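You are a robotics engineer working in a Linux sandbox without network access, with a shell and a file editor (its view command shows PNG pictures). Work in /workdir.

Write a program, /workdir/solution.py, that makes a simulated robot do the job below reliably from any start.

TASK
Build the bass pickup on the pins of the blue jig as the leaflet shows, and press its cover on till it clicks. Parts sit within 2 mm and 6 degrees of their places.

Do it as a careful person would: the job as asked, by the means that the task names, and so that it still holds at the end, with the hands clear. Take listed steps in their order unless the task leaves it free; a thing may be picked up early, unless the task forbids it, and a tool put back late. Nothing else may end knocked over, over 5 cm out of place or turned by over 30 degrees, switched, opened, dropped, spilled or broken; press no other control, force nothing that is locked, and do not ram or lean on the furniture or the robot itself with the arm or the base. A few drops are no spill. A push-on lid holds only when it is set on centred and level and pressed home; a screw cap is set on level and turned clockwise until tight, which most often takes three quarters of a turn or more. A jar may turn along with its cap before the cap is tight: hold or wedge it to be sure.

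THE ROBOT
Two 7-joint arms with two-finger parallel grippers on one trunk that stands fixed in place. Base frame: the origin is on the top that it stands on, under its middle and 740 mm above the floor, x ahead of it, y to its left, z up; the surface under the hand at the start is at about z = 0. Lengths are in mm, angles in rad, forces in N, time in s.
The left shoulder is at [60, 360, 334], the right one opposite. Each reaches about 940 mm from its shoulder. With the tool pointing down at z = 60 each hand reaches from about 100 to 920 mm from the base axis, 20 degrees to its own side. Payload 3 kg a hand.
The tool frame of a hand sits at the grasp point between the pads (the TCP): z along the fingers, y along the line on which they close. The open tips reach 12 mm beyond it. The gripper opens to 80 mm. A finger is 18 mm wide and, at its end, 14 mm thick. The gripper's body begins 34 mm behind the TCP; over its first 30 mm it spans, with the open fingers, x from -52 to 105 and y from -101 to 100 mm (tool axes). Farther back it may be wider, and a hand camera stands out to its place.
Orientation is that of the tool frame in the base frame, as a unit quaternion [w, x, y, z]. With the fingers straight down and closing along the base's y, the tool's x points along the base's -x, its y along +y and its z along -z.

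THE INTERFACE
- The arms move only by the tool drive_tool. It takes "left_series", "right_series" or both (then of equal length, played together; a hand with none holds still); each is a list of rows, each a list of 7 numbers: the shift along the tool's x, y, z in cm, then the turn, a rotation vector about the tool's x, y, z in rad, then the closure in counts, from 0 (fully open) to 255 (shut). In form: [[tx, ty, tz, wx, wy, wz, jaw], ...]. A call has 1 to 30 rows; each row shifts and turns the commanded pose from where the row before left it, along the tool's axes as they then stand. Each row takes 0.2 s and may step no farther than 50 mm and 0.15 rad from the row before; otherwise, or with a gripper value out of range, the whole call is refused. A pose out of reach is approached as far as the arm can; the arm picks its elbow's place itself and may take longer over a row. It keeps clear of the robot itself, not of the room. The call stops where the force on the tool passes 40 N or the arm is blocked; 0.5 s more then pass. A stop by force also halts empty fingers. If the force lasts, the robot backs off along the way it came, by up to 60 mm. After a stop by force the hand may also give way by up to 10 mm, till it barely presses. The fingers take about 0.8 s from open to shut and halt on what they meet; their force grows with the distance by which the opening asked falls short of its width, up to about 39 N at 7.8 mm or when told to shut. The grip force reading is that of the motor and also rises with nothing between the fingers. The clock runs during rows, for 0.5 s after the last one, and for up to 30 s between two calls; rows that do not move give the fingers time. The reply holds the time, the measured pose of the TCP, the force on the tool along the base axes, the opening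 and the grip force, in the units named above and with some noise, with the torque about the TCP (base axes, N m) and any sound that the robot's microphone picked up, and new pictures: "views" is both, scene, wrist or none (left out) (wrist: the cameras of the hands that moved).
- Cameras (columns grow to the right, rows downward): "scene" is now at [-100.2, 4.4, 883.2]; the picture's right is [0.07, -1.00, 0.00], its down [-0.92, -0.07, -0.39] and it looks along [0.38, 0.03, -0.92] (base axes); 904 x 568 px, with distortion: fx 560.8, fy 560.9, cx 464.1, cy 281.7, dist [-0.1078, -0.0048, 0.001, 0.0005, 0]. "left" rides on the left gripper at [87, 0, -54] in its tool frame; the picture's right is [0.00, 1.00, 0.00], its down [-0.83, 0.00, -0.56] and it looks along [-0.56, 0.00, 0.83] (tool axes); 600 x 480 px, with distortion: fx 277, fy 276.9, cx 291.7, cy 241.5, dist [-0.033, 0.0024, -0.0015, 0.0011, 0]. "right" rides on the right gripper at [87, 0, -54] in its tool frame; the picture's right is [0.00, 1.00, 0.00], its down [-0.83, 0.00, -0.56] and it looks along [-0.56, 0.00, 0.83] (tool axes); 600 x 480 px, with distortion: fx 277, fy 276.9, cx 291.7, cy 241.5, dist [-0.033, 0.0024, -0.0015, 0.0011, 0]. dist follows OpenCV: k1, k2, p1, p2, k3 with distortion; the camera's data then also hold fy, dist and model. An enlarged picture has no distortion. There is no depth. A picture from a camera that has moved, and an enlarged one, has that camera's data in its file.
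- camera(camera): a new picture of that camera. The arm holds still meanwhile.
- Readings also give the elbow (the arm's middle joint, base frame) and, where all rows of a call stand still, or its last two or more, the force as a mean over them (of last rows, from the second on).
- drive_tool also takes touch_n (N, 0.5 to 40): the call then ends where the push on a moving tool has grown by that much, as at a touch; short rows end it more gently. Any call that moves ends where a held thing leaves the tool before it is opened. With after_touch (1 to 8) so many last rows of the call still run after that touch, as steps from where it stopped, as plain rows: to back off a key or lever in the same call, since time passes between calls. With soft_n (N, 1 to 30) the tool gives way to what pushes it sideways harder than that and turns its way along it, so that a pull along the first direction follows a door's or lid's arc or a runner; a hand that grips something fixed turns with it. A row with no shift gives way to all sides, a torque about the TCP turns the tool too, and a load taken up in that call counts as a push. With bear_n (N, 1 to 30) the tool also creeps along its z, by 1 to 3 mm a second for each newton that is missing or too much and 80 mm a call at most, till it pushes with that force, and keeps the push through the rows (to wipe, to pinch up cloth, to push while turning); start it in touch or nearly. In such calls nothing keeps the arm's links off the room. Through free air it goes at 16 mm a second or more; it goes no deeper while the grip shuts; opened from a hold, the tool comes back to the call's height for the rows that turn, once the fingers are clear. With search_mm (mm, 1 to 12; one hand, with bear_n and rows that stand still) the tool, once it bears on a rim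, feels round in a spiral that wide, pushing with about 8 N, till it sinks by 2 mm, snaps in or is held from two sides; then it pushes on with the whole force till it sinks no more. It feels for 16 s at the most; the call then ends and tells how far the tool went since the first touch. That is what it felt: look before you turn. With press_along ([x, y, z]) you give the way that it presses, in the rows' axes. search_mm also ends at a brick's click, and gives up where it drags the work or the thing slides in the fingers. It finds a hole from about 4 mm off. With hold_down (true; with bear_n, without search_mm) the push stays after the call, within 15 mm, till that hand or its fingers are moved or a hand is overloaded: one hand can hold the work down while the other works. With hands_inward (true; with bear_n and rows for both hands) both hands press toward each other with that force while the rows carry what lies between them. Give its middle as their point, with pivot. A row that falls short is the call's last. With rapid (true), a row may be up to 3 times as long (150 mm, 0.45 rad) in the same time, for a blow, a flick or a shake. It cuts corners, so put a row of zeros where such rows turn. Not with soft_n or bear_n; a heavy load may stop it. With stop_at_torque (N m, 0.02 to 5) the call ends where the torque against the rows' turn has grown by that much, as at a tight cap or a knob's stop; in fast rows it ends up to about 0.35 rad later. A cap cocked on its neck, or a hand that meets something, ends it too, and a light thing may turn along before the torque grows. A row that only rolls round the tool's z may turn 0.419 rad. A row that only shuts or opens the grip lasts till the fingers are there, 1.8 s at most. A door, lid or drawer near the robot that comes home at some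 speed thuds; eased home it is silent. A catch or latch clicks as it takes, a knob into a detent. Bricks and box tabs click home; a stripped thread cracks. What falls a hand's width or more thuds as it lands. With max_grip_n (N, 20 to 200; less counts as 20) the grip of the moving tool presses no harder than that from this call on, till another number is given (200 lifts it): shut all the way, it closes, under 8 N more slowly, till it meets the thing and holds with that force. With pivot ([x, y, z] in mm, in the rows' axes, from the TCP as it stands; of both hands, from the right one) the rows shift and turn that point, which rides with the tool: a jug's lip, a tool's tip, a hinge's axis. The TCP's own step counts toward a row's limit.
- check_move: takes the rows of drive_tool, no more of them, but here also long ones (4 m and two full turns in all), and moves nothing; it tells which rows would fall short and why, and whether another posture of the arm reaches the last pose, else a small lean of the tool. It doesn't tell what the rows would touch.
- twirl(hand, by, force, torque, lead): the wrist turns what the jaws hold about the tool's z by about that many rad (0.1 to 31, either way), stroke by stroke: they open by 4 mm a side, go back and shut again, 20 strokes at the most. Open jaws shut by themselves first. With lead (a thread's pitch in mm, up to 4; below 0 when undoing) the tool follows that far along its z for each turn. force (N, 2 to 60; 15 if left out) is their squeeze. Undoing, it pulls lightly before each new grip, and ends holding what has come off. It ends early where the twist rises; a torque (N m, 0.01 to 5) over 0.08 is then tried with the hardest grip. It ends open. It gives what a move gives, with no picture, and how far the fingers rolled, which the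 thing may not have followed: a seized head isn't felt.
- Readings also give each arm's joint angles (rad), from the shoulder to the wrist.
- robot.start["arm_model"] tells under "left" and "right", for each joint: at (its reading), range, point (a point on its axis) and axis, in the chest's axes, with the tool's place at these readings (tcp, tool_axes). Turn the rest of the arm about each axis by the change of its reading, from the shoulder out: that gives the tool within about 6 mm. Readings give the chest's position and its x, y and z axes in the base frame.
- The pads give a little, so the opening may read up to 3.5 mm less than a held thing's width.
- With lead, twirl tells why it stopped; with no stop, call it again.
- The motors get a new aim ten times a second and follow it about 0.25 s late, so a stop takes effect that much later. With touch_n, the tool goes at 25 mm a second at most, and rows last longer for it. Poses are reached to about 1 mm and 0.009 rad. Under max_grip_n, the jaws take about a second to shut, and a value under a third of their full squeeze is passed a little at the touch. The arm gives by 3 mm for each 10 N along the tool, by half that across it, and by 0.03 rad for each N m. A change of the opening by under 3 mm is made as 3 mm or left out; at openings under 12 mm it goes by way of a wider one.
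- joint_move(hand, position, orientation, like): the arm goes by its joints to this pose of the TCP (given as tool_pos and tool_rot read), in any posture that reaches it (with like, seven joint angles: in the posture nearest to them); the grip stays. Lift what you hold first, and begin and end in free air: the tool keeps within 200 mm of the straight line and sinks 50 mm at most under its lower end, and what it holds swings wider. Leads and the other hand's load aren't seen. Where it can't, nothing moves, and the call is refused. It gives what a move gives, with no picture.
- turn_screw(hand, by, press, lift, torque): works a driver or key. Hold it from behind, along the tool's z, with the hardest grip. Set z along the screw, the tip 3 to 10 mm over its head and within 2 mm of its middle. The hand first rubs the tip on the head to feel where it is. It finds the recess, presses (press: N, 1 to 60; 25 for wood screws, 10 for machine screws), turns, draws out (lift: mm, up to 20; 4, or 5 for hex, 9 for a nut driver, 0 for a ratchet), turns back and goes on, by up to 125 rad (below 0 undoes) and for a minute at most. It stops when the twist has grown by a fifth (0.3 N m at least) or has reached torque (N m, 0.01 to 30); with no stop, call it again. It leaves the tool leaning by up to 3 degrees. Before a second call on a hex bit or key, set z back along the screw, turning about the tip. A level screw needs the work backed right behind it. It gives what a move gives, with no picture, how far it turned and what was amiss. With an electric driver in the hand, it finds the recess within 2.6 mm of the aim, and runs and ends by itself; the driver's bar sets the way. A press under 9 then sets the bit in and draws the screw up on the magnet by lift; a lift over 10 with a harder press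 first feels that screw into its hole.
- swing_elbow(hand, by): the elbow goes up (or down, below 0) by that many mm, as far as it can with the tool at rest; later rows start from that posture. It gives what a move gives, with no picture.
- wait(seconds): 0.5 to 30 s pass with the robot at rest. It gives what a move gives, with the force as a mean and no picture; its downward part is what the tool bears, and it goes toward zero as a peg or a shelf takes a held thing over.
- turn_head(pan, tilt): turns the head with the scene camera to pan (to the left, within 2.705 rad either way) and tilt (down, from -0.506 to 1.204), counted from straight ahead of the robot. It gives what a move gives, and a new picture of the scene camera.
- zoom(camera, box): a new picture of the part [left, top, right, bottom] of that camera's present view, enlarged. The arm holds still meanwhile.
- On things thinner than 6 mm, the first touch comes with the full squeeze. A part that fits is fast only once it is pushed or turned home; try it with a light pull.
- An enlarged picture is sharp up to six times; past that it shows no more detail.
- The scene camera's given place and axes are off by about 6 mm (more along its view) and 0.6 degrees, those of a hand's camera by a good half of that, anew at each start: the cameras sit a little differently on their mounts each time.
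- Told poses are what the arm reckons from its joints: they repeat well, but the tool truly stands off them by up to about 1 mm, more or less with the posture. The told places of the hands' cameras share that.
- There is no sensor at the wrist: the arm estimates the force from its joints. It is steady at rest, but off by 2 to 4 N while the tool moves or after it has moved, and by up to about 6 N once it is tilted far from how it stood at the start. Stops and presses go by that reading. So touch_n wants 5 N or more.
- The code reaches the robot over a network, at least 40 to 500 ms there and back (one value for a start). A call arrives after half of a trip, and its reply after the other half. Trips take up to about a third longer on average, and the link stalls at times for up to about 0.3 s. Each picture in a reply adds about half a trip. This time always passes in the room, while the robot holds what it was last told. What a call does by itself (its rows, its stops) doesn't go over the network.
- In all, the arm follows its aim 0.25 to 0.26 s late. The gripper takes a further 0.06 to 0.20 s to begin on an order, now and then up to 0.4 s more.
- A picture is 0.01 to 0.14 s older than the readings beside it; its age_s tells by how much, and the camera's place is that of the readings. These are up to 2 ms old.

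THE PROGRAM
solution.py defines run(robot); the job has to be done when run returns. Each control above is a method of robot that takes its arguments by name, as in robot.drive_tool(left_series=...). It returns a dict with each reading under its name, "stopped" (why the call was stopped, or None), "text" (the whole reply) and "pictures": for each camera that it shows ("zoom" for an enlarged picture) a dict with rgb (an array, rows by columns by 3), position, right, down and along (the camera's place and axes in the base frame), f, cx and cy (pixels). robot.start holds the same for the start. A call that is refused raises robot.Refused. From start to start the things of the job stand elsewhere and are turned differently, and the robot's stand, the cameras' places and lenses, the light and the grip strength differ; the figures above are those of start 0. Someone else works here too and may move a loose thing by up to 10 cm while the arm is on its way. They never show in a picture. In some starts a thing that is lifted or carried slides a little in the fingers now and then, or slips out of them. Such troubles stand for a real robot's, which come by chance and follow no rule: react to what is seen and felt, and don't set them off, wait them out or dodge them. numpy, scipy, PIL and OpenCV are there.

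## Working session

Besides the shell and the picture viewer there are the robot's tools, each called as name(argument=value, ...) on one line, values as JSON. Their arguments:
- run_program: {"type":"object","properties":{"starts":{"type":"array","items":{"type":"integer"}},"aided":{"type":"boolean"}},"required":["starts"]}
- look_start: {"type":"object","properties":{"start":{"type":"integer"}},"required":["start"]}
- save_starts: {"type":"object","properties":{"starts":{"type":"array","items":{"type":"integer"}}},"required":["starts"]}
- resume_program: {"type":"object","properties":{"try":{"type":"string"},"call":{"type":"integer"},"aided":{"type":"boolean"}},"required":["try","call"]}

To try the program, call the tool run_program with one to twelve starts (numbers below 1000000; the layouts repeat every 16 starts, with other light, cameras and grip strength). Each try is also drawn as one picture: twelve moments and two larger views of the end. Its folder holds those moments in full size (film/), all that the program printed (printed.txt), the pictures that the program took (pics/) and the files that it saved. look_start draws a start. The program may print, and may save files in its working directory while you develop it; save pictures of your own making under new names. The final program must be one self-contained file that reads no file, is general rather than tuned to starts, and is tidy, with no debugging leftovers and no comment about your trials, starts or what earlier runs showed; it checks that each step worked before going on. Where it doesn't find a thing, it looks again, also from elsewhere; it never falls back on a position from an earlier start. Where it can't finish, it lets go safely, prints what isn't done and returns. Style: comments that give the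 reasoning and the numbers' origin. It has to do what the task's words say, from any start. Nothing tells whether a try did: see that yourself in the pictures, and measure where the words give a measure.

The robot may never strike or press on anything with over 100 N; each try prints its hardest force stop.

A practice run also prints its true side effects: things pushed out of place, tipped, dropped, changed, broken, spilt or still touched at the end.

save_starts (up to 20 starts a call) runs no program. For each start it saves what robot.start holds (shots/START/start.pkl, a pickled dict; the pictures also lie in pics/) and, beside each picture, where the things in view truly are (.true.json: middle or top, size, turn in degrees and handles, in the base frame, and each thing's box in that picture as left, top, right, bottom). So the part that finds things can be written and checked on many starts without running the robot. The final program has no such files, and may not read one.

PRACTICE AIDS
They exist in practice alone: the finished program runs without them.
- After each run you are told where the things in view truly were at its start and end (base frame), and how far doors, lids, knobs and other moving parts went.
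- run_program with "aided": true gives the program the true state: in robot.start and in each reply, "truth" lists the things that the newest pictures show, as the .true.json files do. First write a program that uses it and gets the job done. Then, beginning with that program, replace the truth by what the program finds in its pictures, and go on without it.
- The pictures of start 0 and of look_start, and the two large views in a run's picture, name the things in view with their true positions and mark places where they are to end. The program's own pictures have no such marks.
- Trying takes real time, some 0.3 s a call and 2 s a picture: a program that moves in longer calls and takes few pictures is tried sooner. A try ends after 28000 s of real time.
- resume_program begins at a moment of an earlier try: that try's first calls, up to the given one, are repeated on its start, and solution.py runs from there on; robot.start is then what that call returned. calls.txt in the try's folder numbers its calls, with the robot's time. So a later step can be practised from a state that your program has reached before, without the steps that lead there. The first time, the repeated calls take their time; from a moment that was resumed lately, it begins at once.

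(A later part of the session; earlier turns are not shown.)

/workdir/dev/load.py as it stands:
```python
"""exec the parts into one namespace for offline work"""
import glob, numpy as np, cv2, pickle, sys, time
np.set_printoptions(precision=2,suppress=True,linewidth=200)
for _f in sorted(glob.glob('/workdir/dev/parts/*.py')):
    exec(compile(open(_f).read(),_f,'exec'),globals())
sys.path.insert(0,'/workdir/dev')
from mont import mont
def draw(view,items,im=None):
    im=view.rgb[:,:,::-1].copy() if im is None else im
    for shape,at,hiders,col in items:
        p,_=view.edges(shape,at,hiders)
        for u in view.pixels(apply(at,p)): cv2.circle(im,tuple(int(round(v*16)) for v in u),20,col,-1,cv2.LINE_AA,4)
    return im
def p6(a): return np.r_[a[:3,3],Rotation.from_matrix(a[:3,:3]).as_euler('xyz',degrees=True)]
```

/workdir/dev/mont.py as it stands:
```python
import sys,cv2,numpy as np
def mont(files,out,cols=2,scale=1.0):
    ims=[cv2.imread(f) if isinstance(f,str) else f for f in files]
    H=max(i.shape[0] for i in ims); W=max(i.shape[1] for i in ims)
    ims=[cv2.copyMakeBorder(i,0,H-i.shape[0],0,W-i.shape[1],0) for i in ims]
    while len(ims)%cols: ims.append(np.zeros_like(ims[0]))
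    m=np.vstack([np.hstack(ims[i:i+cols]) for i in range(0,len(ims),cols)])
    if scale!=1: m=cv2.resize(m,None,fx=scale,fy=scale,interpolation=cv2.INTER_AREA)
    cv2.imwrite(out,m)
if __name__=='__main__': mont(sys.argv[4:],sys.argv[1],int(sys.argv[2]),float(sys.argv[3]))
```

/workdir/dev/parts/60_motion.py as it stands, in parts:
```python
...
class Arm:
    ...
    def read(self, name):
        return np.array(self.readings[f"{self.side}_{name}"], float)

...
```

run_program(starts=[16,17,18,19,20,21,22,23], aided=true)

```text
start 16: the program ran to its end; ended at 8 s after 11 calls; force stops 0; side effects: none; picture: runs/012_start16/film.png
truly, at the start (base frame, mm): brass baseplate middle [264.0, 72.0, 7.0], turned 60.0 degrees; ceramic bar magnet middle [493.0, -178.0, 4.0], turned -86.0 degrees; maple spacer middle [318.0, -162.0, 4.0], turned -101.0 degrees; wound coil middle [197.0, -49.0, 7.0], turned 169.0 degrees; maple spacer middle [438.0, -168.0, 4.0], turned -89.0 degrees; wound coil middle [317.0, 223.0, 7.0], turned -108.0 degrees; steel pole piece middle [236.0, -90.0, 12.0], turned 108.0 degrees; steel pole piece middle [416.0, -55.0, 12.0], turned 31.0 degrees; steel pole piece middle [78.0, -246.0, 12.0], turned -119.0 degrees; steel pole piece middle [432.0, -101.0, 12.0], turned -77.0 degrees; steel pole piece middle [103.0, -172.0, 12.0], turned 13.0 degrees; steel pole piece middle [354.0, -158.0, 12.0], turned -111.0 degrees; steel pole piece middle [294.0, -34.0, 12.0], turned 142.0 degrees; steel pole piece middle [427.0, -274.0, 12.0], turned -46.0 degrees; cream pickup cover middle [430.0, 185.0, 12.0], turned -66.0 degrees; bass pickup leaflet middle [623.0, -24.0, 133.0], turned -88.0 degrees
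truly, at the end (base frame, mm): brass baseplate middle [264.0, 72.0, 7.0], turned 60.0 degrees; ceramic bar magnet middle [493.0, -178.0, 4.0], turned -86.0 degrees; maple spacer middle [318.0, -162.0, 4.0], turned -101.0 degrees; wound coil middle [197.0, -49.0, 7.0], turned 169.0 degrees; maple spacer middle [438.0, -168.0, 4.0], turned -89.0 degrees; wound coil middle [317.0, 223.0, 7.0], turned -108.0 degrees; steel pole piece middle [236.0, -90.0, 12.0], turned 108.0 degrees; steel pole piece middle [416.0, -55.0, 12.0], turned 31.0 degrees; steel pole piece middle [78.0, -246.0, 12.0], turned -119.0 degrees; steel pole piece middle [432.0, -101.0, 12.0], turned -77.0 degrees; steel pole piece middle [103.0, -172.0, 12.0], turned 13.0 degrees; steel pole piece middle [354.0, -158.0, 12.0], turned -111.0 degrees; steel pole piece middle [294.0, -34.0, 12.0], turned 142.0 degrees; steel pole piece middle [427.0, -274.0, 12.0], turned -46.0 degrees; cream pickup cover middle [430.0, 185.0, 12.0], turned -66.0 degrees; ukulele neck leaflet middle [627.0, 448.0, 133.0], turned -90.0 degrees
jig 345.0 -2.0 1.0

start 17: the program ran to its end; ended at 8 s after 11 calls; force stops 0; side effects: none; picture: runs/012_start17/film.png
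truly, at the start (base frame, mm): brass baseplate middle [223.0, 66.0, 7.0], turned -1.0 degrees; ceramic bar magnet middle [445.0, 38.0, 4.0], turned -166.0 degrees; maple spacer middle [510.0, -105.0, 4.0], turned -88.0 degrees; wound coil middle [143.0, -90.0, 7.0], turned 159.0 degrees; maple spacer middle [397.0, -213.0, 4.0], turned -80.0 degrees; wound coil middle [328.0, 192.0, 7.0], turned -107.0 degrees; steel pole piece middle [330.0, -245.0, 12.0], turned 11.0 degrees; steel pole piece middle [297.0, -336.0, 12.0], turned -115.0 degrees; steel pole piece middle [342.0, -160.0, 12.0], turned -123.0 degrees; steel pole piece middle [500.0, -282.0, 12.0], turned 53.0 degrees; steel pole piece middle [214.0, -51.0, 12.0], turned 23.0 degrees; steel pole piece middle [227.0, -90.0, 12.0], turned -49.0 degrees; steel pole piece middle [407.0, -65.0, 12.0], turned -150.0 degrees; steel pole piece middle [227.0, -302.0, 12.0], turned -37.0 degrees; cream pickup cover middle [462.0, 162.0, 12.0], turned -84.0 degrees; bass pickup leaflet middle [633.0, -38.0, 133.0], turned -89.0 degrees
truly, at the end (base frame, mm): brass baseplate middle [223.0, 66.0, 7.0], turned -1.0 degrees; ceramic bar magnet middle [445.0, 38.0, 4.0], turned -166.0 degrees; maple spacer middle [510.0, -105.0, 4.0], turned -88.0 degrees; wound coil middle [143.0, -90.0, 7.0], turned 159.0 degrees; maple spacer middle [397.0, -213.0, 4.0], turned -80.0 degrees; wound coil middle [328.0, 192.0, 7.0], turned -107.0 degrees; steel pole piece middle [330.0, -245.0, 12.0], turned 11.0 degrees; steel pole piece middle [297.0, -336.0, 12.0], turned -115.0 degrees; steel pole piece middle [342.0, -160.0, 12.0], turned -123.0 degrees; steel pole piece middle [500.0, -282.0, 12.0], turned 53.0 degrees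; steel pole piece middle [214.0, -51.0, 12.0], turned 23.0 degrees; steel pole piece middle [227.0, -90.0, 12.0], turned -49.0 degrees; steel pole piece middle [407.0, -65.0, 12.0], turned -150.0 degrees; steel pole piece middle [227.0, -302.0, 12.0], turned -37.0 degrees; cream pickup cover middle [462.0, 162.0, 12.0], turned -84.0 degrees; ukulele neck leaflet middle [627.0, 448.0, 133.0], turned -90.0 degrees
jig 342.0 -29.0 0.9904

start 18: the program ran to its end; ended at 7 s after 11 calls; force stops 0; side effects: none; picture: runs/012_start18/film.png
truly, at the start (base frame, mm): brass baseplate middle [146.0, -77.0, 7.0], turned 10.0 degrees; ceramic bar magnet middle [360.0, 67.0, 4.0], turned 49.0 degrees; maple spacer middle [285.0, -265.0, 4.0], turned -107.0 degrees; wound coil middle [240.0, 155.0, 7.0], turned 82.0 degrees; maple spacer middle [346.0, -268.0, 4.0], turned -92.0 degrees; wound coil middle [357.0, -149.0, 7.0], turned -11.0 degrees; steel pole piece middle [221.0, 53.0, 12.0], turned 110.0 degrees; steel pole piece middle [353.0, -69.0, 12.0], turned 177.0 degrees; steel pole piece middle [109.0, -176.0, 12.0], turned -151.0 degrees; steel pole piece middle [219.0, -144.0, 12.0], turned -16.0 degrees; steel pole piece middle [420.0, -31.0, 12.0], turned -65.0 degrees; steel pole piece middle [384.0, -27.0, 12.0], turned 145.0 degrees; steel pole piece middle [400.0, -305.0, 12.0], turned -56.0 degrees; cream pickup cover middle [158.0, 166.0, 12.0], turned -110.0 degrees; bass pickup leaflet middle [547.0, -80.0, 133.0], turned -90.0 degrees; ukulele neck leaflet middle [577.0, 398.0, 133.0], turned -90.0 degrees
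truly, at the end (base frame, mm): brass baseplate middle [146.0, -77.0, 7.0], turned 10.0 degrees; ceramic bar magnet middle [360.0, 67.0, 4.0], turned 49.0 degrees; maple spacer middle [285.0, -265.0, 4.0], turned -107.0 degrees; wound coil middle [240.0, 155.0, 7.0], turned 82.0 degrees; maple spacer middle [346.0, -268.0, 4.0], turned -92.0 degrees; wound coil middle [357.0, -149.0, 7.0], turned -11.0 degrees; steel pole piece middle [221.0, 53.0, 12.0], turned 110.0 degrees; steel pole piece middle [353.0, -69.0, 12.0], turned 177.0 degrees; steel pole piece middle [109.0, -176.0, 12.0], turned -151.0 degrees; steel pole piece middle [219.0, -144.0, 12.0], turned -16.0 degrees; steel pole piece middle [420.0, -31.0, 12.0], turned -65.0 degrees; steel pole piece middle [384.0, -27.0, 12.0], turned 145.0 degrees; steel pole piece middle [400.0, -305.0, 12.0], turned -56.0 degrees; cream pickup cover middle [158.0, 166.0, 12.0], turned -110.0 degrees; ukulele neck leaflet middle [577.0, 398.0, 133.0], turned -90.0 degrees
jig 294.0 -47.0 0.9776

start 19: the program ran to its end; ended at 6 s after 11 calls; force stops 0; side effects: none; picture: runs/012_start19/film.png
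truly, at the start (base frame, mm): brass baseplate middle [170.0, 111.0, 7.0], turned -179.0 degrees; ceramic bar magnet middle [395.0, -127.0, 4.0], turned -154.0 degrees; maple spacer middle [282.0, -224.0, 4.0], turned -125.0 degrees; wound coil middle [286.0, 117.0, 7.0], turned -94.0 degrees; maple spacer middle [379.0, -278.0, 4.0], turned -100.0 degrees; wound coil middle [345.0, 11.0, 7.0], turned -81.0 degrees; steel pole piece middle [126.0, -32.0, 12.0], turned -95.0 degrees; steel pole piece middle [330.0, -293.0, 12.0], turned -167.0 degrees; steel pole piece middle [449.0, -270.0, 12.0], turned -132.0 degrees; steel pole piece middle [373.0, -219.0, 5.0], turned -101.0 degrees; steel pole piece middle [236.0, -96.0, 12.0], turned 93.0 degrees; steel pole piece middle [388.0, -25.0, 12.0], turned 135.0 degrees; steel pole piece middle [212.0, 29.0, 12.0], turned -126.0 degrees; steel pole piece middle [209.0, -61.0, 12.0], turned -123.0 degrees; cream pickup cover middle [395.0, 169.0, 12.0], turned 98.0 degrees; bass pickup leaflet middle [580.0, -83.0, 133.0], turned -89.0 degrees
truly, at the end (base frame, mm): brass baseplate middle [170.0, 111.0, 7.0], turned -179.0 degrees; ceramic bar magnet middle [395.0, -127.0, 4.0], turned -154.0 degrees; maple spacer middle [282.0, -224.0, 4.0], turned -125.0 degrees; wound coil middle [286.0, 117.0, 7.0], turned -94.0 degrees; maple spacer middle [379.0, -278.0, 4.0], turned -100.0 degrees; wound coil middle [345.0, 11.0, 7.0], turned -81.0 degrees; steel pole piece middle [126.0, -32.0, 12.0], turned -95.0 degrees; steel pole piece middle [330.0, -293.0, 12.0], turned -167.0 degrees; steel pole piece middle [449.0, -270.0, 12.0], turned -132.0 degrees; steel pole piece middle [373.0, -219.0, 5.0], turned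 -101.0 degrees; steel pole piece middle [236.0, -96.0, 12.0], turned 93.0 degrees; steel pole piece middle [388.0, -25.0, 12.0], turned 135.0 degrees; steel pole piece middle [212.0, 29.0, 12.0], turned -126.0 degrees; steel pole piece middle [209.0, -61.0, 12.0], turned -123.0 degrees; cream pickup cover middle [395.0, 169.0, 12.0], turned 98.0 degrees; ukulele neck leaflet middle [577.0, 398.0, 133.0], turned -90.0 degrees
jig 276.0 -62.0 1.0

start 20: the program ran to its end; ended at 13 s after 11 calls; force stops 0; side effects: none; picture: runs/012_start20/film.png
truly, at the start (base frame, mm): brass baseplate middle [268.0, 78.0, 7.0], turned 151.0 degrees; ceramic bar magnet middle [490.0, -251.0, 4.0], turned -88.0 degrees; maple spacer middle [372.0, -252.0, 4.0], turned -61.0 degrees; wound coil middle [461.0, 147.0, 7.0], turned -80.0 degrees; maple spacer middle [430.0, -277.0, 4.0], turned -109.0 degrees; wound coil middle [425.0, -76.0, 7.0], turned 4.0 degrees; steel pole piece middle [127.0, -199.0, 12.0], turned 144.0 degrees; steel pole piece middle [312.0, -275.0, 12.0], turned 159.0 degrees; steel pole piece middle [403.0, -162.0, 12.0], turned -95.0 degrees; steel pole piece middle [64.0, -166.0, 12.0], turned -71.0 degrees; steel pole piece middle [319.0, -305.0, 12.0], turned 46.0 degrees; steel pole piece middle [189.0, -113.0, 12.0], turned 110.0 degrees; steel pole piece middle [409.0, -15.0, 12.0], turned 102.0 degrees; steel pole piece middle [429.0, -197.0, 12.0], turned -124.0 degrees; cream pickup cover middle [257.0, -136.0, 12.0], turned -108.0 degrees; bass pickup leaflet middle [633.0, -153.0, 133.0], turned -89.0 degrees
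truly, at the end (base frame, mm): brass baseplate middle [268.0, 78.0, 7.0], turned 151.0 degrees; ceramic bar magnet middle [490.0, -251.0, 4.0], turned -88.0 degrees; maple spacer middle [372.0, -252.0, 4.0], turned -61.0 degrees; wound coil middle [461.0, 147.0, 7.0], turned -80.0 degrees; maple spacer middle [430.0, -277.0, 4.0], turned -109.0 degrees; wound coil middle [425.0, -76.0, 7.0], turned 4.0 degrees; steel pole piece middle [127.0, -199.0, 12.0], turned 144.0 degrees; steel pole piece middle [312.0, -275.0, 12.0], turned 159.0 degrees; steel pole piece middle [403.0, -162.0, 12.0], turned -95.0 degrees; steel pole piece middle [64.0, -166.0, 12.0], turned -71.0 degrees; steel pole piece middle [319.0, -305.0, 12.0], turned 46.0 degrees; steel pole piece middle [189.0, -113.0, 12.0], turned 110.0 degrees; steel pole piece middle [409.0, -15.0, 12.0], turned 102.0 degrees; steel pole piece middle [429.0, -197.0, 12.0], turned -124.0 degrees; cream pickup cover middle [257.0, -136.0, 12.0], turned -108.0 degrees; ukulele neck leaflet middle [627.0, 348.0, 133.0], turned -90.0 degrees
jig 345.0 -131.0 1.0

start 21: the program ran to its end; ended at 9 s after 11 calls; force stops 0; side effects: none; picture: runs/012_start21/film.png
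truly, at the start (base frame, mm): brass baseplate middle [287.0, 203.0, 7.0], turned -80.0 degrees; ceramic bar magnet middle [385.0, -306.0, 4.0], turned -134.0 degrees; maple spacer middle [415.0, -144.0, 4.0], turned -88.0 degrees; wound coil middle [395.0, 207.0, 7.0], turned 134.0 degrees; maple spacer middle [457.0, -216.0, 4.0], turned -70.0 degrees; wound coil middle [143.0, -42.0, 7.0], turned 177.0 degrees; steel pole piece middle [258.0, -79.0, 12.0], turned -39.0 degrees; steel pole piece middle [205.0, -325.0, 12.0], turned 107.0 degrees; steel pole piece middle [260.0, -23.0, 12.0], turned -117.0 degrees; steel pole piece middle [155.0, -127.0, 12.0], turned -67.0 degrees; steel pole piece middle [217.0, -7.0, 12.0], turned -31.0 degrees; steel pole piece middle [474.0, -57.0, 12.0], turned 134.0 degrees; steel pole piece middle [359.0, -167.0, 12.0], turned 2.0 degrees; steel pole piece middle [479.0, -85.0, 12.0], turned -35.0 degrees; cream pickup cover middle [442.0, 62.0, 12.0], turned 154.0 degrees; ukulele neck leaflet middle [627.0, 448.0, 133.0], turned -90.0 degrees
truly, at the end (base frame, mm): brass baseplate middle [287.0, 203.0, 7.0], turned -80.0 degrees; ceramic bar magnet middle [385.0, -306.0, 4.0], turned -134.0 degrees; maple spacer middle [415.0, -144.0, 4.0], turned -88.0 degrees; wound coil middle [395.0, 207.0, 7.0], turned 134.0 degrees; maple spacer middle [457.0, -216.0, 4.0], turned -70.0 degrees; wound coil middle [143.0, -42.0, 7.0], turned 177.0 degrees; steel pole piece middle [258.0, -79.0, 12.0], turned -39.0 degrees; steel pole piece middle [205.0, -325.0, 12.0], turned 107.0 degrees; steel pole piece middle [260.0, -23.0, 12.0], turned -117.0 degrees; steel pole piece middle [155.0, -127.0, 12.0], turned -67.0 degrees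; steel pole piece middle [217.0, -7.0, 12.0], turned -31.0 degrees; steel pole piece middle [474.0, -57.0, 12.0], turned 134.0 degrees; steel pole piece middle [359.0, -167.0, 12.0], turned 2.0 degrees; steel pole piece middle [479.0, -85.0, 12.0], turned -35.0 degrees; cream pickup cover middle [442.0, 62.0, 12.0], turned 154.0 degrees; ukulele neck leaflet middle [627.0, 448.0, 133.0], turned -90.0 degrees
jig 330.0 -17.0 0.9888

start 22: the program ran to its end; ended at 14 s after 12 calls; force stops 0; side effects: none; picture: runs/012_start22/film.png
truly, at the start (base frame, mm): brass baseplate middle [384.0, -269.0, 7.0], turned 97.0 degrees; ceramic bar magnet middle [159.0, -475.0, 4.0], turned 180.0 degrees; maple spacer middle [338.0, -562.0, 4.0], turned -81.0 degrees; wound coil middle [246.0, -198.0, 7.0], turned 74.0 degrees; maple spacer middle [405.0, -602.0, 4.0], turned -120.0 degrees; wound coil middle [460.0, -435.0, 7.0], turned -6.0 degrees; steel pole piece middle [217.0, -733.0, 12.0], turned 131.0 degrees; steel pole piece middle [462.0, -392.0, 12.0], turned -20.0 degrees; steel pole piece middle [491.0, -522.0, 12.0], turned -156.0 degrees; steel pole piece middle [216.0, -697.0, 12.0], turned 124.0 degrees; steel pole piece middle [149.0, -413.0, 12.0], turned -144.0 degrees; steel pole piece middle [539.0, -664.0, 12.0], turned 141.0 degrees; steel pole piece middle [282.0, -398.0, 12.0], turned -158.0 degrees; steel pole piece middle [239.0, -434.0, 12.0], turned -170.0 degrees; cream pickup cover middle [476.0, -203.0, 12.0], turned -91.0 degrees; ukulele neck leaflet middle [627.0, 48.0, 133.0], turned -90.0 degrees
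truly, at the end (base frame, mm): brass baseplate middle [384.0, -269.0, 7.0], turned 97.0 degrees; maple spacer middle [338.0, -562.0, 4.0], turned -81.0 degrees; wound coil middle [246.0, -198.0, 7.0], turned 74.0 degrees; maple spacer middle [405.0, -602.0, 4.0], turned -120.0 degrees; wound coil middle [460.0, -435.0, 7.0], turned -6.0 degrees; steel pole piece middle [462.0, -392.0, 12.0], turned -20.0 degrees; steel pole piece middle [491.0, -522.0, 12.0], turned -156.0 degrees; steel pole piece middle [539.0, -664.0, 12.0], turned 141.0 degrees; steel pole piece middle [282.0, -398.0, 12.0], turned -158.0 degrees; cream pickup cover middle [476.0, -203.0, 12.0], turned -91.0 degrees; bass pickup leaflet middle [625.0, -403.0, 133.0], turned -88.0 degrees; polish spray middle [575.0, 428.0, 51.0], turned -90.0 degrees; wax tin middle [490.0, 343.0, 20.0], turned -90.0 degrees; lemon oil middle [575.0, 338.0, 38.0], turned -90.0 degrees; wooden care box middle [569.0, 382.0, 15.0], turned -90.0 degrees
jig 342.0 -422.0 1.0

start 23: the program ran to its end; ended at 8 s after 11 calls; force stops 0; side effects: none; picture: runs/012_start23/film.png
truly, at the start (base frame, mm): brass baseplate middle [226.0, 120.0, 7.0], turned -137.0 degrees; ceramic bar magnet middle [481.0, -237.0, 4.0], turned 98.0 degrees; maple spacer middle [382.0, -170.0, 4.0], turned -61.0 degrees; wound coil middle [175.0, -67.0, 7.0], turned -133.0 degrees; maple spacer middle [488.0, -123.0, 4.0], turned -100.0 degrees; wound coil middle [430.0, 19.0, 7.0], turned 92.0 degrees; steel pole piece middle [315.0, 118.0, 12.0], turned -143.0 degrees; steel pole piece middle [138.0, -141.0, 12.0], turned -144.0 degrees; steel pole piece middle [332.0, -158.0, 12.0], turned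 -34.0 degrees; steel pole piece middle [254.0, -78.0, 12.0], turned 150.0 degrees; steel pole piece middle [403.0, -71.0, 12.0], turned 140.0 degrees; steel pole piece middle [176.0, -143.0, 12.0], turned 9.0 degrees; steel pole piece middle [265.0, -20.0, 12.0], turned 163.0 degrees; steel pole piece middle [229.0, -314.0, 12.0], turned -13.0 degrees; cream pickup cover middle [372.0, 223.0, 12.0], turned 51.0 degrees; bass pickup leaflet middle [631.0, -12.0, 133.0], turned -90.0 degrees
truly, at the end (base frame, mm): brass baseplate middle [226.0, 120.0, 7.0], turned -137.0 degrees; ceramic bar magnet middle [481.0, -237.0, 4.0], turned 98.0 degrees; maple spacer middle [382.0, -170.0, 4.0], turned -61.0 degrees; wound coil middle [175.0, -67.0, 7.0], turned -133.0 degrees; maple spacer middle [488.0, -123.0, 4.0], turned -100.0 degrees; wound coil middle [430.0, 19.0, 7.0], turned 92.0 degrees; steel pole piece middle [315.0, 118.0, 12.0], turned -143.0 degrees; steel pole piece middle [138.0, -141.0, 12.0], turned -144.0 degrees; steel pole piece middle [332.0, -158.0, 12.0], turned -34.0 degrees; steel pole piece middle [254.0, -78.0, 12.0], turned 150.0 degrees; steel pole piece middle [403.0, -71.0, 12.0], turned 140.0 degrees; steel pole piece middle [176.0, -143.0, 12.0], turned 9.0 degrees; steel pole piece middle [265.0, -20.0, 12.0], turned 163.0 degrees; steel pole piece middle [229.0, -314.0, 12.0], turned -13.0 degrees; cream pickup cover middle [372.0, 223.0, 12.0], turned 51.0 degrees; ukulele neck leaflet middle [627.0, 448.0, 133.0], turned -90.0 degrees
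jig 348.0 -35.0 1.0
```

run_program(starts=[24,25,26,27,28,29,30,31], aided=true)

```text
start 24: the program ran to its end; ended at 11 s after 11 calls; force stops 0; side effects: none; picture: runs/013_start24/film.png
truly, at the start (base frame, mm): brass baseplate middle [218.0, 100.0, 7.0], turned -136.0 degrees; ceramic bar magnet middle [98.0, -159.0, 4.0], turned 92.0 degrees; maple spacer middle [458.0, -159.0, 4.0], turned -73.0 degrees; wound coil middle [329.0, 85.0, 7.0], turned -81.0 degrees; maple spacer middle [459.0, -272.0, 4.0], turned -76.0 degrees; wound coil middle [398.0, 33.0, 7.0], turned -98.0 degrees; steel pole piece middle [275.0, -118.0, 12.0], turned -78.0 degrees; steel pole piece middle [123.0, -105.0, 5.0], turned 115.0 degrees; steel pole piece middle [343.0, -232.0, 12.0], turned 35.0 degrees; steel pole piece middle [222.0, -121.0, 12.0], turned 49.0 degrees; steel pole piece middle [408.0, -173.0, 12.0], turned 4.0 degrees; steel pole piece middle [339.0, -346.0, 12.0], turned -91.0 degrees; steel pole piece middle [294.0, -157.0, 12.0], turned 107.0 degrees; steel pole piece middle [185.0, -152.0, 12.0], turned -165.0 degrees; cream pickup cover middle [474.0, 37.0, 12.0], turned -96.0 degrees; bass pickup leaflet middle [627.0, -107.0, 133.0], turned -90.0 degrees
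truly, at the end (base frame, mm): brass baseplate middle [218.0, 100.0, 7.0], turned -136.0 degrees; ceramic bar magnet middle [98.0, -159.0, 4.0], turned 92.0 degrees; maple spacer middle [458.0, -159.0, 4.0], turned -73.0 degrees; wound coil middle [329.0, 85.0, 7.0], turned -81.0 degrees; maple spacer middle [459.0, -272.0, 4.0], turned -76.0 degrees; wound coil middle [398.0, 33.0, 7.0], turned -98.0 degrees; steel pole piece middle [275.0, -118.0, 12.0], turned -78.0 degrees; steel pole piece middle [123.0, -105.0, 5.0], turned 115.0 degrees; steel pole piece middle [343.0, -232.0, 12.0], turned 35.0 degrees; steel pole piece middle [222.0, -121.0, 12.0], turned 49.0 degrees; steel pole piece middle [408.0, -173.0, 12.0], turned 4.0 degrees; steel pole piece middle [339.0, -346.0, 12.0], turned -91.0 degrees; steel pole piece middle [294.0, -157.0, 12.0], turned 107.0 degrees; steel pole piece middle [185.0, -152.0, 12.0], turned -165.0 degrees; cream pickup cover middle [474.0, 37.0, 12.0], turned -96.0 degrees; ukulele neck leaflet middle [627.0, 348.0, 133.0], turned -90.0 degrees
jig 345.0 -92.0 1.0

start 25: the program ran to its end; ended at 8 s after 11 calls; force stops 0; side effects: none; picture: runs/013_start25/film.png
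truly, at the start (base frame, mm): brass baseplate middle [208.0, 207.0, 7.0], turned -9.0 degrees; ceramic bar magnet middle [307.0, -307.0, 4.0], turned -164.0 degrees; maple spacer middle [494.0, -172.0, 4.0], turned -73.0 degrees; wound coil middle [461.0, 79.0, 7.0], turned -15.0 degrees; maple spacer middle [419.0, -166.0, 4.0], turned -75.0 degrees; wound coil middle [230.0, -50.0, 7.0], turned -172.0 degrees; steel pole piece middle [218.0, -3.0, 12.0], turned 173.0 degrees; steel pole piece middle [202.0, -320.0, 12.0], turned 141.0 degrees; steel pole piece middle [392.0, -42.0, 12.0], turned 71.0 degrees; steel pole piece middle [412.0, 27.0, 12.0], turned -105.0 degrees; steel pole piece middle [357.0, -126.0, 12.0], turned -20.0 degrees; steel pole piece middle [389.0, 22.0, 12.0], turned 128.0 degrees; steel pole piece middle [44.0, -142.0, 12.0], turned -11.0 degrees; steel pole piece middle [365.0, -262.0, 12.0], turned -23.0 degrees; cream pickup cover middle [384.0, 216.0, 12.0], turned 139.0 degrees; bass pickup leaflet middle [633.0, -50.0, 133.0], turned -92.0 degrees
truly, at the end (base frame, mm): brass baseplate middle [208.0, 207.0, 7.0], turned -9.0 degrees; ceramic bar magnet middle [307.0, -307.0, 4.0], turned -164.0 degrees; maple spacer middle [494.0, -172.0, 4.0], turned -73.0 degrees; wound coil middle [461.0, 79.0, 7.0], turned -15.0 degrees; maple spacer middle [419.0, -166.0, 4.0], turned -75.0 degrees; wound coil middle [230.0, -50.0, 7.0], turned -172.0 degrees; steel pole piece middle [218.0, -3.0, 12.0], turned 173.0 degrees; steel pole piece middle [202.0, -320.0, 12.0], turned 141.0 degrees; steel pole piece middle [392.0, -42.0, 12.0], turned 71.0 degrees; steel pole piece middle [412.0, 27.0, 12.0], turned -105.0 degrees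; steel pole piece middle [357.0, -126.0, 12.0], turned -20.0 degrees; steel pole piece middle [389.0, 22.0, 12.0], turned 128.0 degrees; steel pole piece middle [44.0, -142.0, 12.0], turned -11.0 degrees; steel pole piece middle [365.0, -262.0, 12.0], turned -23.0 degrees; cream pickup cover middle [384.0, 216.0, 12.0], turned 139.0 degrees; ukulele neck leaflet middle [627.0, 448.0, 133.0], turned -90.0 degrees
jig 330.0 -23.0 1.0

start 26: the program ran to its end; ended at 10 s after 11 calls; force stops 0; side effects: none; picture: runs/013_start26/film.png
truly, at the start (base frame, mm): brass baseplate middle [209.0, 121.0, 7.0], turned 69.0 degrees; ceramic bar magnet middle [245.0, -390.0, 4.0], turned -74.0 degrees; maple spacer middle [481.0, -177.0, 4.0], turned -71.0 degrees; wound coil middle [342.0, 181.0, 7.0], turned -83.0 degrees; maple spacer middle [409.0, -223.0, 4.0], turned -83.0 degrees; wound coil middle [443.0, 115.0, 7.0], turned 5.0 degrees; steel pole piece middle [273.0, 6.0, 12.0], turned 135.0 degrees; steel pole piece middle [187.0, -40.0, 12.0], turned -98.0 degrees; steel pole piece middle [470.0, -348.0, 12.0], turned -169.0 degrees; steel pole piece middle [311.0, -264.0, 12.0], turned -111.0 degrees; steel pole piece middle [262.0, -89.0, 12.0], turned 7.0 degrees; steel pole piece middle [115.0, -50.0, 12.0], turned -118.0 degrees; steel pole piece middle [149.0, -258.0, 12.0], turned 121.0 degrees; steel pole piece middle [310.0, -208.0, 12.0], turned 178.0 degrees; cream pickup cover middle [435.0, -74.0, 12.0], turned -6.0 degrees; bass pickup leaflet middle [633.0, -6.0, 133.0], turned -92.0 degrees
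truly, at the end (base frame, mm): brass baseplate middle [209.0, 121.0, 7.0], turned 69.0 degrees; ceramic bar magnet middle [245.0, -390.0, 4.0], turned -74.0 degrees; maple spacer middle [481.0, -177.0, 4.0], turned -71.0 degrees; wound coil middle [342.0, 181.0, 7.0], turned -83.0 degrees; maple spacer middle [409.0, -223.0, 4.0], turned -83.0 degrees; wound coil middle [443.0, 115.0, 7.0], turned 5.0 degrees; steel pole piece middle [273.0, 6.0, 12.0], turned 135.0 degrees; steel pole piece middle [187.0, -40.0, 12.0], turned -98.0 degrees; steel pole piece middle [470.0, -348.0, 12.0], turned -169.0 degrees; steel pole piece middle [311.0, -264.0, 12.0], turned -111.0 degrees; steel pole piece middle [262.0, -89.0, 12.0], turned 7.0 degrees; steel pole piece middle [115.0, -50.0, 12.0], turned -118.0 degrees; steel pole piece middle [149.0, -258.0, 12.0], turned 121.0 degrees; steel pole piece middle [310.0, -208.0, 12.0], turned 178.0 degrees; cream pickup cover middle [435.0, -74.0, 12.0], turned -6.0 degrees; ukulele neck leaflet middle [627.0, 448.0, 133.0], turned -90.0 degrees
jig 342.0 -11.0 0.9984

start 27: the program ran to its end; ended at 9 s after 11 calls; force stops 0; side effects: none; picture: runs/013_start27/film.png
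truly, at the start (base frame, mm): brass baseplate middle [178.0, 94.0, 7.0], turned -20.0 degrees; ceramic bar magnet middle [71.0, -124.0, 4.0], turned -174.0 degrees; maple spacer middle [351.0, -139.0, 4.0], turned -90.0 degrees; wound coil middle [287.0, 255.0, 7.0], turned -110.0 degrees; maple spacer middle [325.0, -130.0, 4.0], turned -90.0 degrees; wound coil middle [358.0, 238.0, 7.0], turned -88.0 degrees; steel pole piece middle [264.0, -207.0, 12.0], turned 80.0 degrees; steel pole piece middle [227.0, -51.0, 12.0], turned -91.0 degrees; steel pole piece middle [298.0, -154.0, 12.0], turned 160.0 degrees; steel pole piece middle [324.0, -34.0, 12.0], turned 116.0 degrees; steel pole piece middle [374.0, 125.0, 12.0], turned 48.0 degrees; steel pole piece middle [391.0, -202.0, 12.0], turned -19.0 degrees; steel pole piece middle [170.0, -12.0, 12.0], turned -86.0 degrees; steel pole piece middle [192.0, 20.0, 12.0], turned 162.0 degrees; cream pickup cover middle [403.0, -12.0, 12.0], turned 94.0 degrees; bass pickup leaflet middle [575.0, 56.0, 133.0], turned -89.0 degrees
truly, at the end (base frame, mm): brass baseplate middle [178.0, 94.0, 7.0], turned -20.0 degrees; ceramic bar magnet middle [71.0, -124.0, 4.0], turned -174.0 degrees; maple spacer middle [351.0, -139.0, 4.0], turned -90.0 degrees; wound coil middle [287.0, 255.0, 7.0], turned -110.0 degrees; maple spacer middle [325.0, -130.0, 4.0], turned -90.0 degrees; wound coil middle [358.0, 238.0, 7.0], turned -88.0 degrees; steel pole piece middle [264.0, -207.0, 12.0], turned 80.0 degrees; steel pole piece middle [227.0, -51.0, 12.0], turned -91.0 degrees; steel pole piece middle [298.0, -154.0, 12.0], turned 160.0 degrees; steel pole piece middle [324.0, -34.0, 12.0], turned 116.0 degrees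; steel pole piece middle [374.0, 125.0, 12.0], turned 48.0 degrees; steel pole piece middle [391.0, -202.0, 12.0], turned -19.0 degrees; steel pole piece middle [170.0, -12.0, 12.0], turned -86.0 degrees; steel pole piece middle [192.0, 20.0, 12.0], turned 162.0 degrees; cream pickup cover middle [403.0, -12.0, 12.0], turned 94.0 degrees; ukulele neck leaflet middle [577.0, 498.0, 133.0], turned -90.0 degrees
jig 285.0 22.0 0.976

start 28: the program ran to its end; ended at 9 s after 12 calls; force stops 0; side effects: none; picture: runs/013_start28/film.png
truly, at the start (base frame, mm): brass baseplate middle [221.0, -189.0, 7.0], turned 3.0 degrees; ceramic bar magnet middle [402.0, -206.0, 4.0], turned 84.0 degrees; maple spacer middle [347.0, -447.0, 4.0], turned -72.0 degrees; wound coil middle [318.0, -79.0, 7.0], turned -75.0 degrees; maple spacer middle [416.0, -462.0, 4.0], turned -101.0 degrees; wound coil middle [255.0, -278.0, 7.0], turned 43.0 degrees; steel pole piece middle [107.0, -583.0, 12.0], turned 122.0 degrees; steel pole piece middle [455.0, -326.0, 12.0], turned 6.0 degrees; steel pole piece middle [386.0, -394.0, 12.0], turned 114.0 degrees; steel pole piece middle [223.0, -353.0, 12.0], turned -45.0 degrees; steel pole piece middle [426.0, -169.0, 5.0], turned -96.0 degrees; steel pole piece middle [334.0, -515.0, 12.0], turned -111.0 degrees; steel pole piece middle [231.0, -625.0, 12.0], turned -163.0 degrees; steel pole piece middle [191.0, -409.0, 12.0], turned 122.0 degrees; cream pickup cover middle [423.0, -69.0, 12.0], turned 132.0 degrees; ukulele neck leaflet middle [627.0, 148.0, 133.0], turned -90.0 degrees
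truly, at the end (base frame, mm): brass baseplate middle [221.0, -189.0, 7.0], turned 3.0 degrees; ceramic bar magnet middle [402.0, -206.0, 4.0], turned 84.0 degrees; maple spacer middle [347.0, -447.0, 4.0], turned -72.0 degrees; wound coil middle [318.0, -79.0, 7.0], turned -75.0 degrees; maple spacer middle [416.0, -462.0, 4.0], turned -101.0 degrees; wound coil middle [255.0, -278.0, 7.0], turned 43.0 degrees; steel pole piece middle [455.0, -326.0, 12.0], turned 6.0 degrees; steel pole piece middle [386.0, -394.0, 12.0], turned 114.0 degrees; steel pole piece middle [223.0, -353.0, 12.0], turned -45.0 degrees; steel pole piece middle [426.0, -169.0, 5.0], turned -96.0 degrees; steel pole piece middle [334.0, -515.0, 12.0], turned -111.0 degrees; cream pickup cover middle [423.0, -69.0, 12.0], turned 132.0 degrees; bass pickup leaflet middle [633.0, -360.0, 133.0], turned -89.0 degrees; wax tin middle [490.0, 443.0, 20.0], turned -90.0 degrees; lemon oil middle [575.0, 438.0, 38.0], turned -90.0 degrees; ukulele neck leaflet middle [627.0, 148.0, 133.0], turned -90.0 degrees
jig 327.0 -326.0 0.9968

start 29: the program ran to its end; ended at 7 s after 11 calls; force stops 0; side effects: none; picture: runs/013_start29/film.png
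truly, at the start (base frame, mm): brass baseplate middle [342.0, 125.0, 7.0], turned 0.0 degrees; ceramic bar magnet middle [55.0, -94.0, 4.0], turned -76.0 degrees; maple spacer middle [359.0, -296.0, 4.0], turned -79.0 degrees; wound coil middle [416.0, -12.0, 7.0], turned -112.0 degrees; maple spacer middle [320.0, -304.0, 4.0], turned -98.0 degrees; wound coil middle [415.0, -149.0, 7.0], turned -44.0 degrees; steel pole piece middle [133.0, -99.0, 12.0], turned -128.0 degrees; steel pole piece middle [40.0, -114.0, 5.0], turned 105.0 degrees; steel pole piece middle [206.0, -139.0, 12.0], turned 5.0 degrees; steel pole piece middle [194.0, -66.0, 12.0], turned -159.0 degrees; steel pole piece middle [239.0, -173.0, 12.0], turned 0.0 degrees; steel pole piece middle [294.0, -339.0, 5.0], turned 86.0 degrees; steel pole piece middle [348.0, -129.0, 12.0], turned -96.0 degrees; steel pole piece middle [254.0, -275.0, 12.0], turned -113.0 degrees; cream pickup cover middle [176.0, 82.0, 12.0], turned -165.0 degrees; bass pickup leaflet middle [584.0, -110.0, 133.0], turned -92.0 degrees
truly, at the end (base frame, mm): brass baseplate middle [342.0, 125.0, 7.0], turned 0.0 degrees; ceramic bar magnet middle [55.0, -94.0, 4.0], turned -76.0 degrees; maple spacer middle [359.0, -296.0, 4.0], turned -79.0 degrees; wound coil middle [416.0, -12.0, 7.0], turned -112.0 degrees; maple spacer middle [320.0, -304.0, 4.0], turned -98.0 degrees; wound coil middle [415.0, -149.0, 7.0], turned -44.0 degrees; steel pole piece middle [133.0, -99.0, 12.0], turned -128.0 degrees; steel pole piece middle [40.0, -114.0, 5.0], turned 105.0 degrees; steel pole piece middle [206.0, -139.0, 12.0], turned 5.0 degrees; steel pole piece middle [194.0, -66.0, 12.0], turned -159.0 degrees;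 steel pole piece middle [239.0, -173.0, 12.0], turned 0.0 degrees; steel pole piece middle [294.0, -339.0, 5.0], turned 86.0 degrees; steel pole piece middle [348.0, -129.0, 12.0], turned -96.0 degrees; steel pole piece middle [254.0, -275.0, 12.0], turned -113.0 degrees; cream pickup cover middle [176.0, 82.0, 12.0], turned -165.0 degrees; ukulele neck leaflet middle [577.0, 348.0, 133.0], turned -90.0 degrees
jig 282.0 -128.0 1.0

start 30: the program ran to its end; ended at 6 s after 11 calls; force stops 0; side effects: none; picture: runs/013_start30/film.png
truly, at the start (base frame, mm): brass baseplate middle [215.0, 154.0, 7.0], turned 29.0 degrees; ceramic bar magnet middle [130.0, -179.0, 4.0], turned -67.0 degrees; maple spacer middle [367.0, -225.0, 4.0], turned -103.0 degrees; wound coil middle [337.0, 187.0, 7.0], turned -109.0 degrees; maple spacer middle [438.0, -194.0, 4.0], turned -107.0 degrees; wound coil middle [228.0, -10.0, 7.0], turned 74.0 degrees; steel pole piece middle [86.0, -112.0, 12.0], turned -3.0 degrees; steel pole piece middle [499.0, -83.0, 12.0], turned 36.0 degrees; steel pole piece middle [410.0, -57.0, 12.0], turned 105.0 degrees; steel pole piece middle [416.0, -288.0, 12.0], turned 134.0 degrees; steel pole piece middle [469.0, -83.0, 12.0], turned -140.0 degrees; steel pole piece middle [486.0, -182.0, 12.0], turned 109.0 degrees; steel pole piece middle [186.0, -193.0, 12.0], turned -81.0 degrees; steel pole piece middle [314.0, -190.0, 12.0], turned 23.0 degrees; cream pickup cover middle [439.0, 204.0, 12.0], turned -116.0 degrees; bass pickup leaflet middle [627.0, -7.0, 133.0], turned -90.0 degrees
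truly, at the end (base frame, mm): brass baseplate middle [215.0, 154.0, 7.0], turned 29.0 degrees; ceramic bar magnet middle [130.0, -179.0, 4.0], turned -67.0 degrees; maple spacer middle [367.0, -225.0, 4.0], turned -103.0 degrees; wound coil middle [337.0, 187.0, 7.0], turned -109.0 degrees; maple spacer middle [438.0, -194.0, 4.0], turned -107.0 degrees; wound coil middle [228.0, -10.0, 7.0], turned 74.0 degrees; steel pole piece middle [86.0, -112.0, 12.0], turned -3.0 degrees; steel pole piece middle [499.0, -83.0, 12.0], turned 36.0 degrees; steel pole piece middle [410.0, -57.0, 12.0], turned 105.0 degrees; steel pole piece middle [416.0, -288.0, 12.0], turned 134.0 degrees; steel pole piece middle [469.0, -83.0, 12.0], turned -140.0 degrees; steel pole piece middle [486.0, -182.0, 12.0], turned 109.0 degrees; steel pole piece middle [186.0, -193.0, 12.0], turned -81.0 degrees; steel pole piece middle [314.0, -190.0, 12.0], turned 23.0 degrees; cream pickup cover middle [439.0, 204.0, 12.0], turned -116.0 degrees; ukulele neck leaflet middle [627.0, 448.0, 133.0], turned -90.0 degrees
jig 333.0 -20.0 0.9856

start 31: the program ran to its end; ended at 7 s after 12 calls; force stops 0; side effects: none; picture: runs/013_start31/film.png
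truly, at the start (base frame, mm): brass baseplate middle [221.0, 49.0, 7.0], turned -5.0 degrees; ceramic bar magnet middle [134.0, -96.0, 4.0], turned 127.0 degrees; maple spacer middle [387.0, -182.0, 4.0], turned -83.0 degrees; wound coil middle [334.0, 229.0, 7.0], turned -73.0 degrees; maple spacer middle [473.0, -43.0, 4.0], turned -86.0 degrees; wound coil middle [439.0, 100.0, 7.0], turned -84.0 degrees; steel pole piece middle [399.0, 30.0, 12.0], turned 75.0 degrees; steel pole piece middle [268.0, 144.0, 12.0], turned -13.0 degrees; steel pole piece middle [333.0, -259.0, 12.0], turned 140.0 degrees; steel pole piece middle [131.0, 16.0, 12.0], turned 8.0 degrees; steel pole piece middle [267.0, -298.0, 12.0], turned -154.0 degrees; steel pole piece middle [225.0, -248.0, 12.0], turned 15.0 degrees; steel pole piece middle [389.0, -2.0, 12.0], turned -164.0 degrees; steel pole piece middle [350.0, -116.0, 12.0], turned 105.0 degrees; cream pickup cover middle [448.0, 259.0, 12.0], turned -7.0 degrees; ukulele neck leaflet middle [627.0, 498.0, 133.0], turned -90.0 degrees
truly, at the end (base frame, mm): brass baseplate middle [221.0, 49.0, 7.0], turned -5.0 degrees; ceramic bar magnet middle [134.0, -96.0, 4.0], turned 127.0 degrees; maple spacer middle [387.0, -182.0, 4.0], turned -83.0 degrees; wound coil middle [334.0, 229.0, 7.0], turned -73.0 degrees; maple spacer middle [473.0, -43.0, 4.0], turned -86.0 degrees; wound coil middle [439.0, 100.0, 7.0], turned -84.0 degrees; steel pole piece middle [399.0, 30.0, 12.0], turned 75.0 degrees; steel pole piece middle [268.0, 144.0, 12.0], turned -13.0 degrees; steel pole piece middle [333.0, -259.0, 12.0], turned 140.0 degrees; steel pole piece middle [131.0, 16.0, 12.0], turned 8.0 degrees; steel pole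 piece middle [267.0, -298.0, 12.0], turned -154.0 degrees; steel pole piece middle [225.0, -248.0, 12.0], turned 15.0 degrees; steel pole piece middle [389.0, -2.0, 12.0], turned -164.0 degrees; steel pole piece middle [350.0, -116.0, 12.0], turned 105.0 degrees; cream pickup cover middle [448.0, 259.0, 12.0], turned -7.0 degrees; ukulele neck leaflet middle [627.0, 498.0, 133.0], turned -90.0 degrees
jig 345.0 28.0 0.9488
```

```bash
cd /workdir; ls -l --time-style=full-iso runs/01[23]_*/log.pkl | awk '{print $7,$9}'; python3 - <<'EOF'
exec(open('/workdir/dev/load.py').read())
D=pickle.load(open('runs/012_start22/log.pkl','rb')); E=pickle.load(open('runs/013_start29/log.pkl','rb'))
print([(t['rgb'].shape,round(t['f'])) for t in D['tiles']+E['tiles']])
mont([p['rgb'][:,:,::-1] for p in [D['full'],E['full']]+E['tiles']],'pics/a.png',2,1)
EOF
```

```text
18:57:23.096041649 runs/012_start16/log.pkl
18:57:23.568041628 runs/012_start17/log.pkl
18:57:55.820040179 runs/012_start18/log.pkl
18:57:20.548041763 runs/012_start19/log.pkl
18:58:05.032039766 runs/012_start20/log.pkl
18:58:00.636039963 runs/012_start21/log.pkl
18:58:08.920039591 runs/012_start22/log.pkl
18:57:21.076041740 runs/012_start23/log.pkl
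19:00:17.844033801 runs/013_start24/log.pkl
19:00:07.912034247 runs/013_start25/log.pkl
18:59:33.388035798 runs/013_start26/log.pkl
18:59:37.712035603 runs/013_start27/log.pkl
19:00:17.340033824 runs/013_start28/log.pkl
19:00:09.240034187 runs/013_start29/log.pkl
18:59:29.592035968 runs/013_start30/log.pkl
18:59:35.776035690 runs/013_start31/log.pkl
[((571, 904, 3), 1234), ((571, 904, 3), 982), ((571, 904, 3), 1569), ((571, 904, 3), 1265), ((571, 904, 3), 1335), ((571, 904, 3), 1332), ((571, 904, 3), 1602), ((571, 904, 3), 1691)]
```

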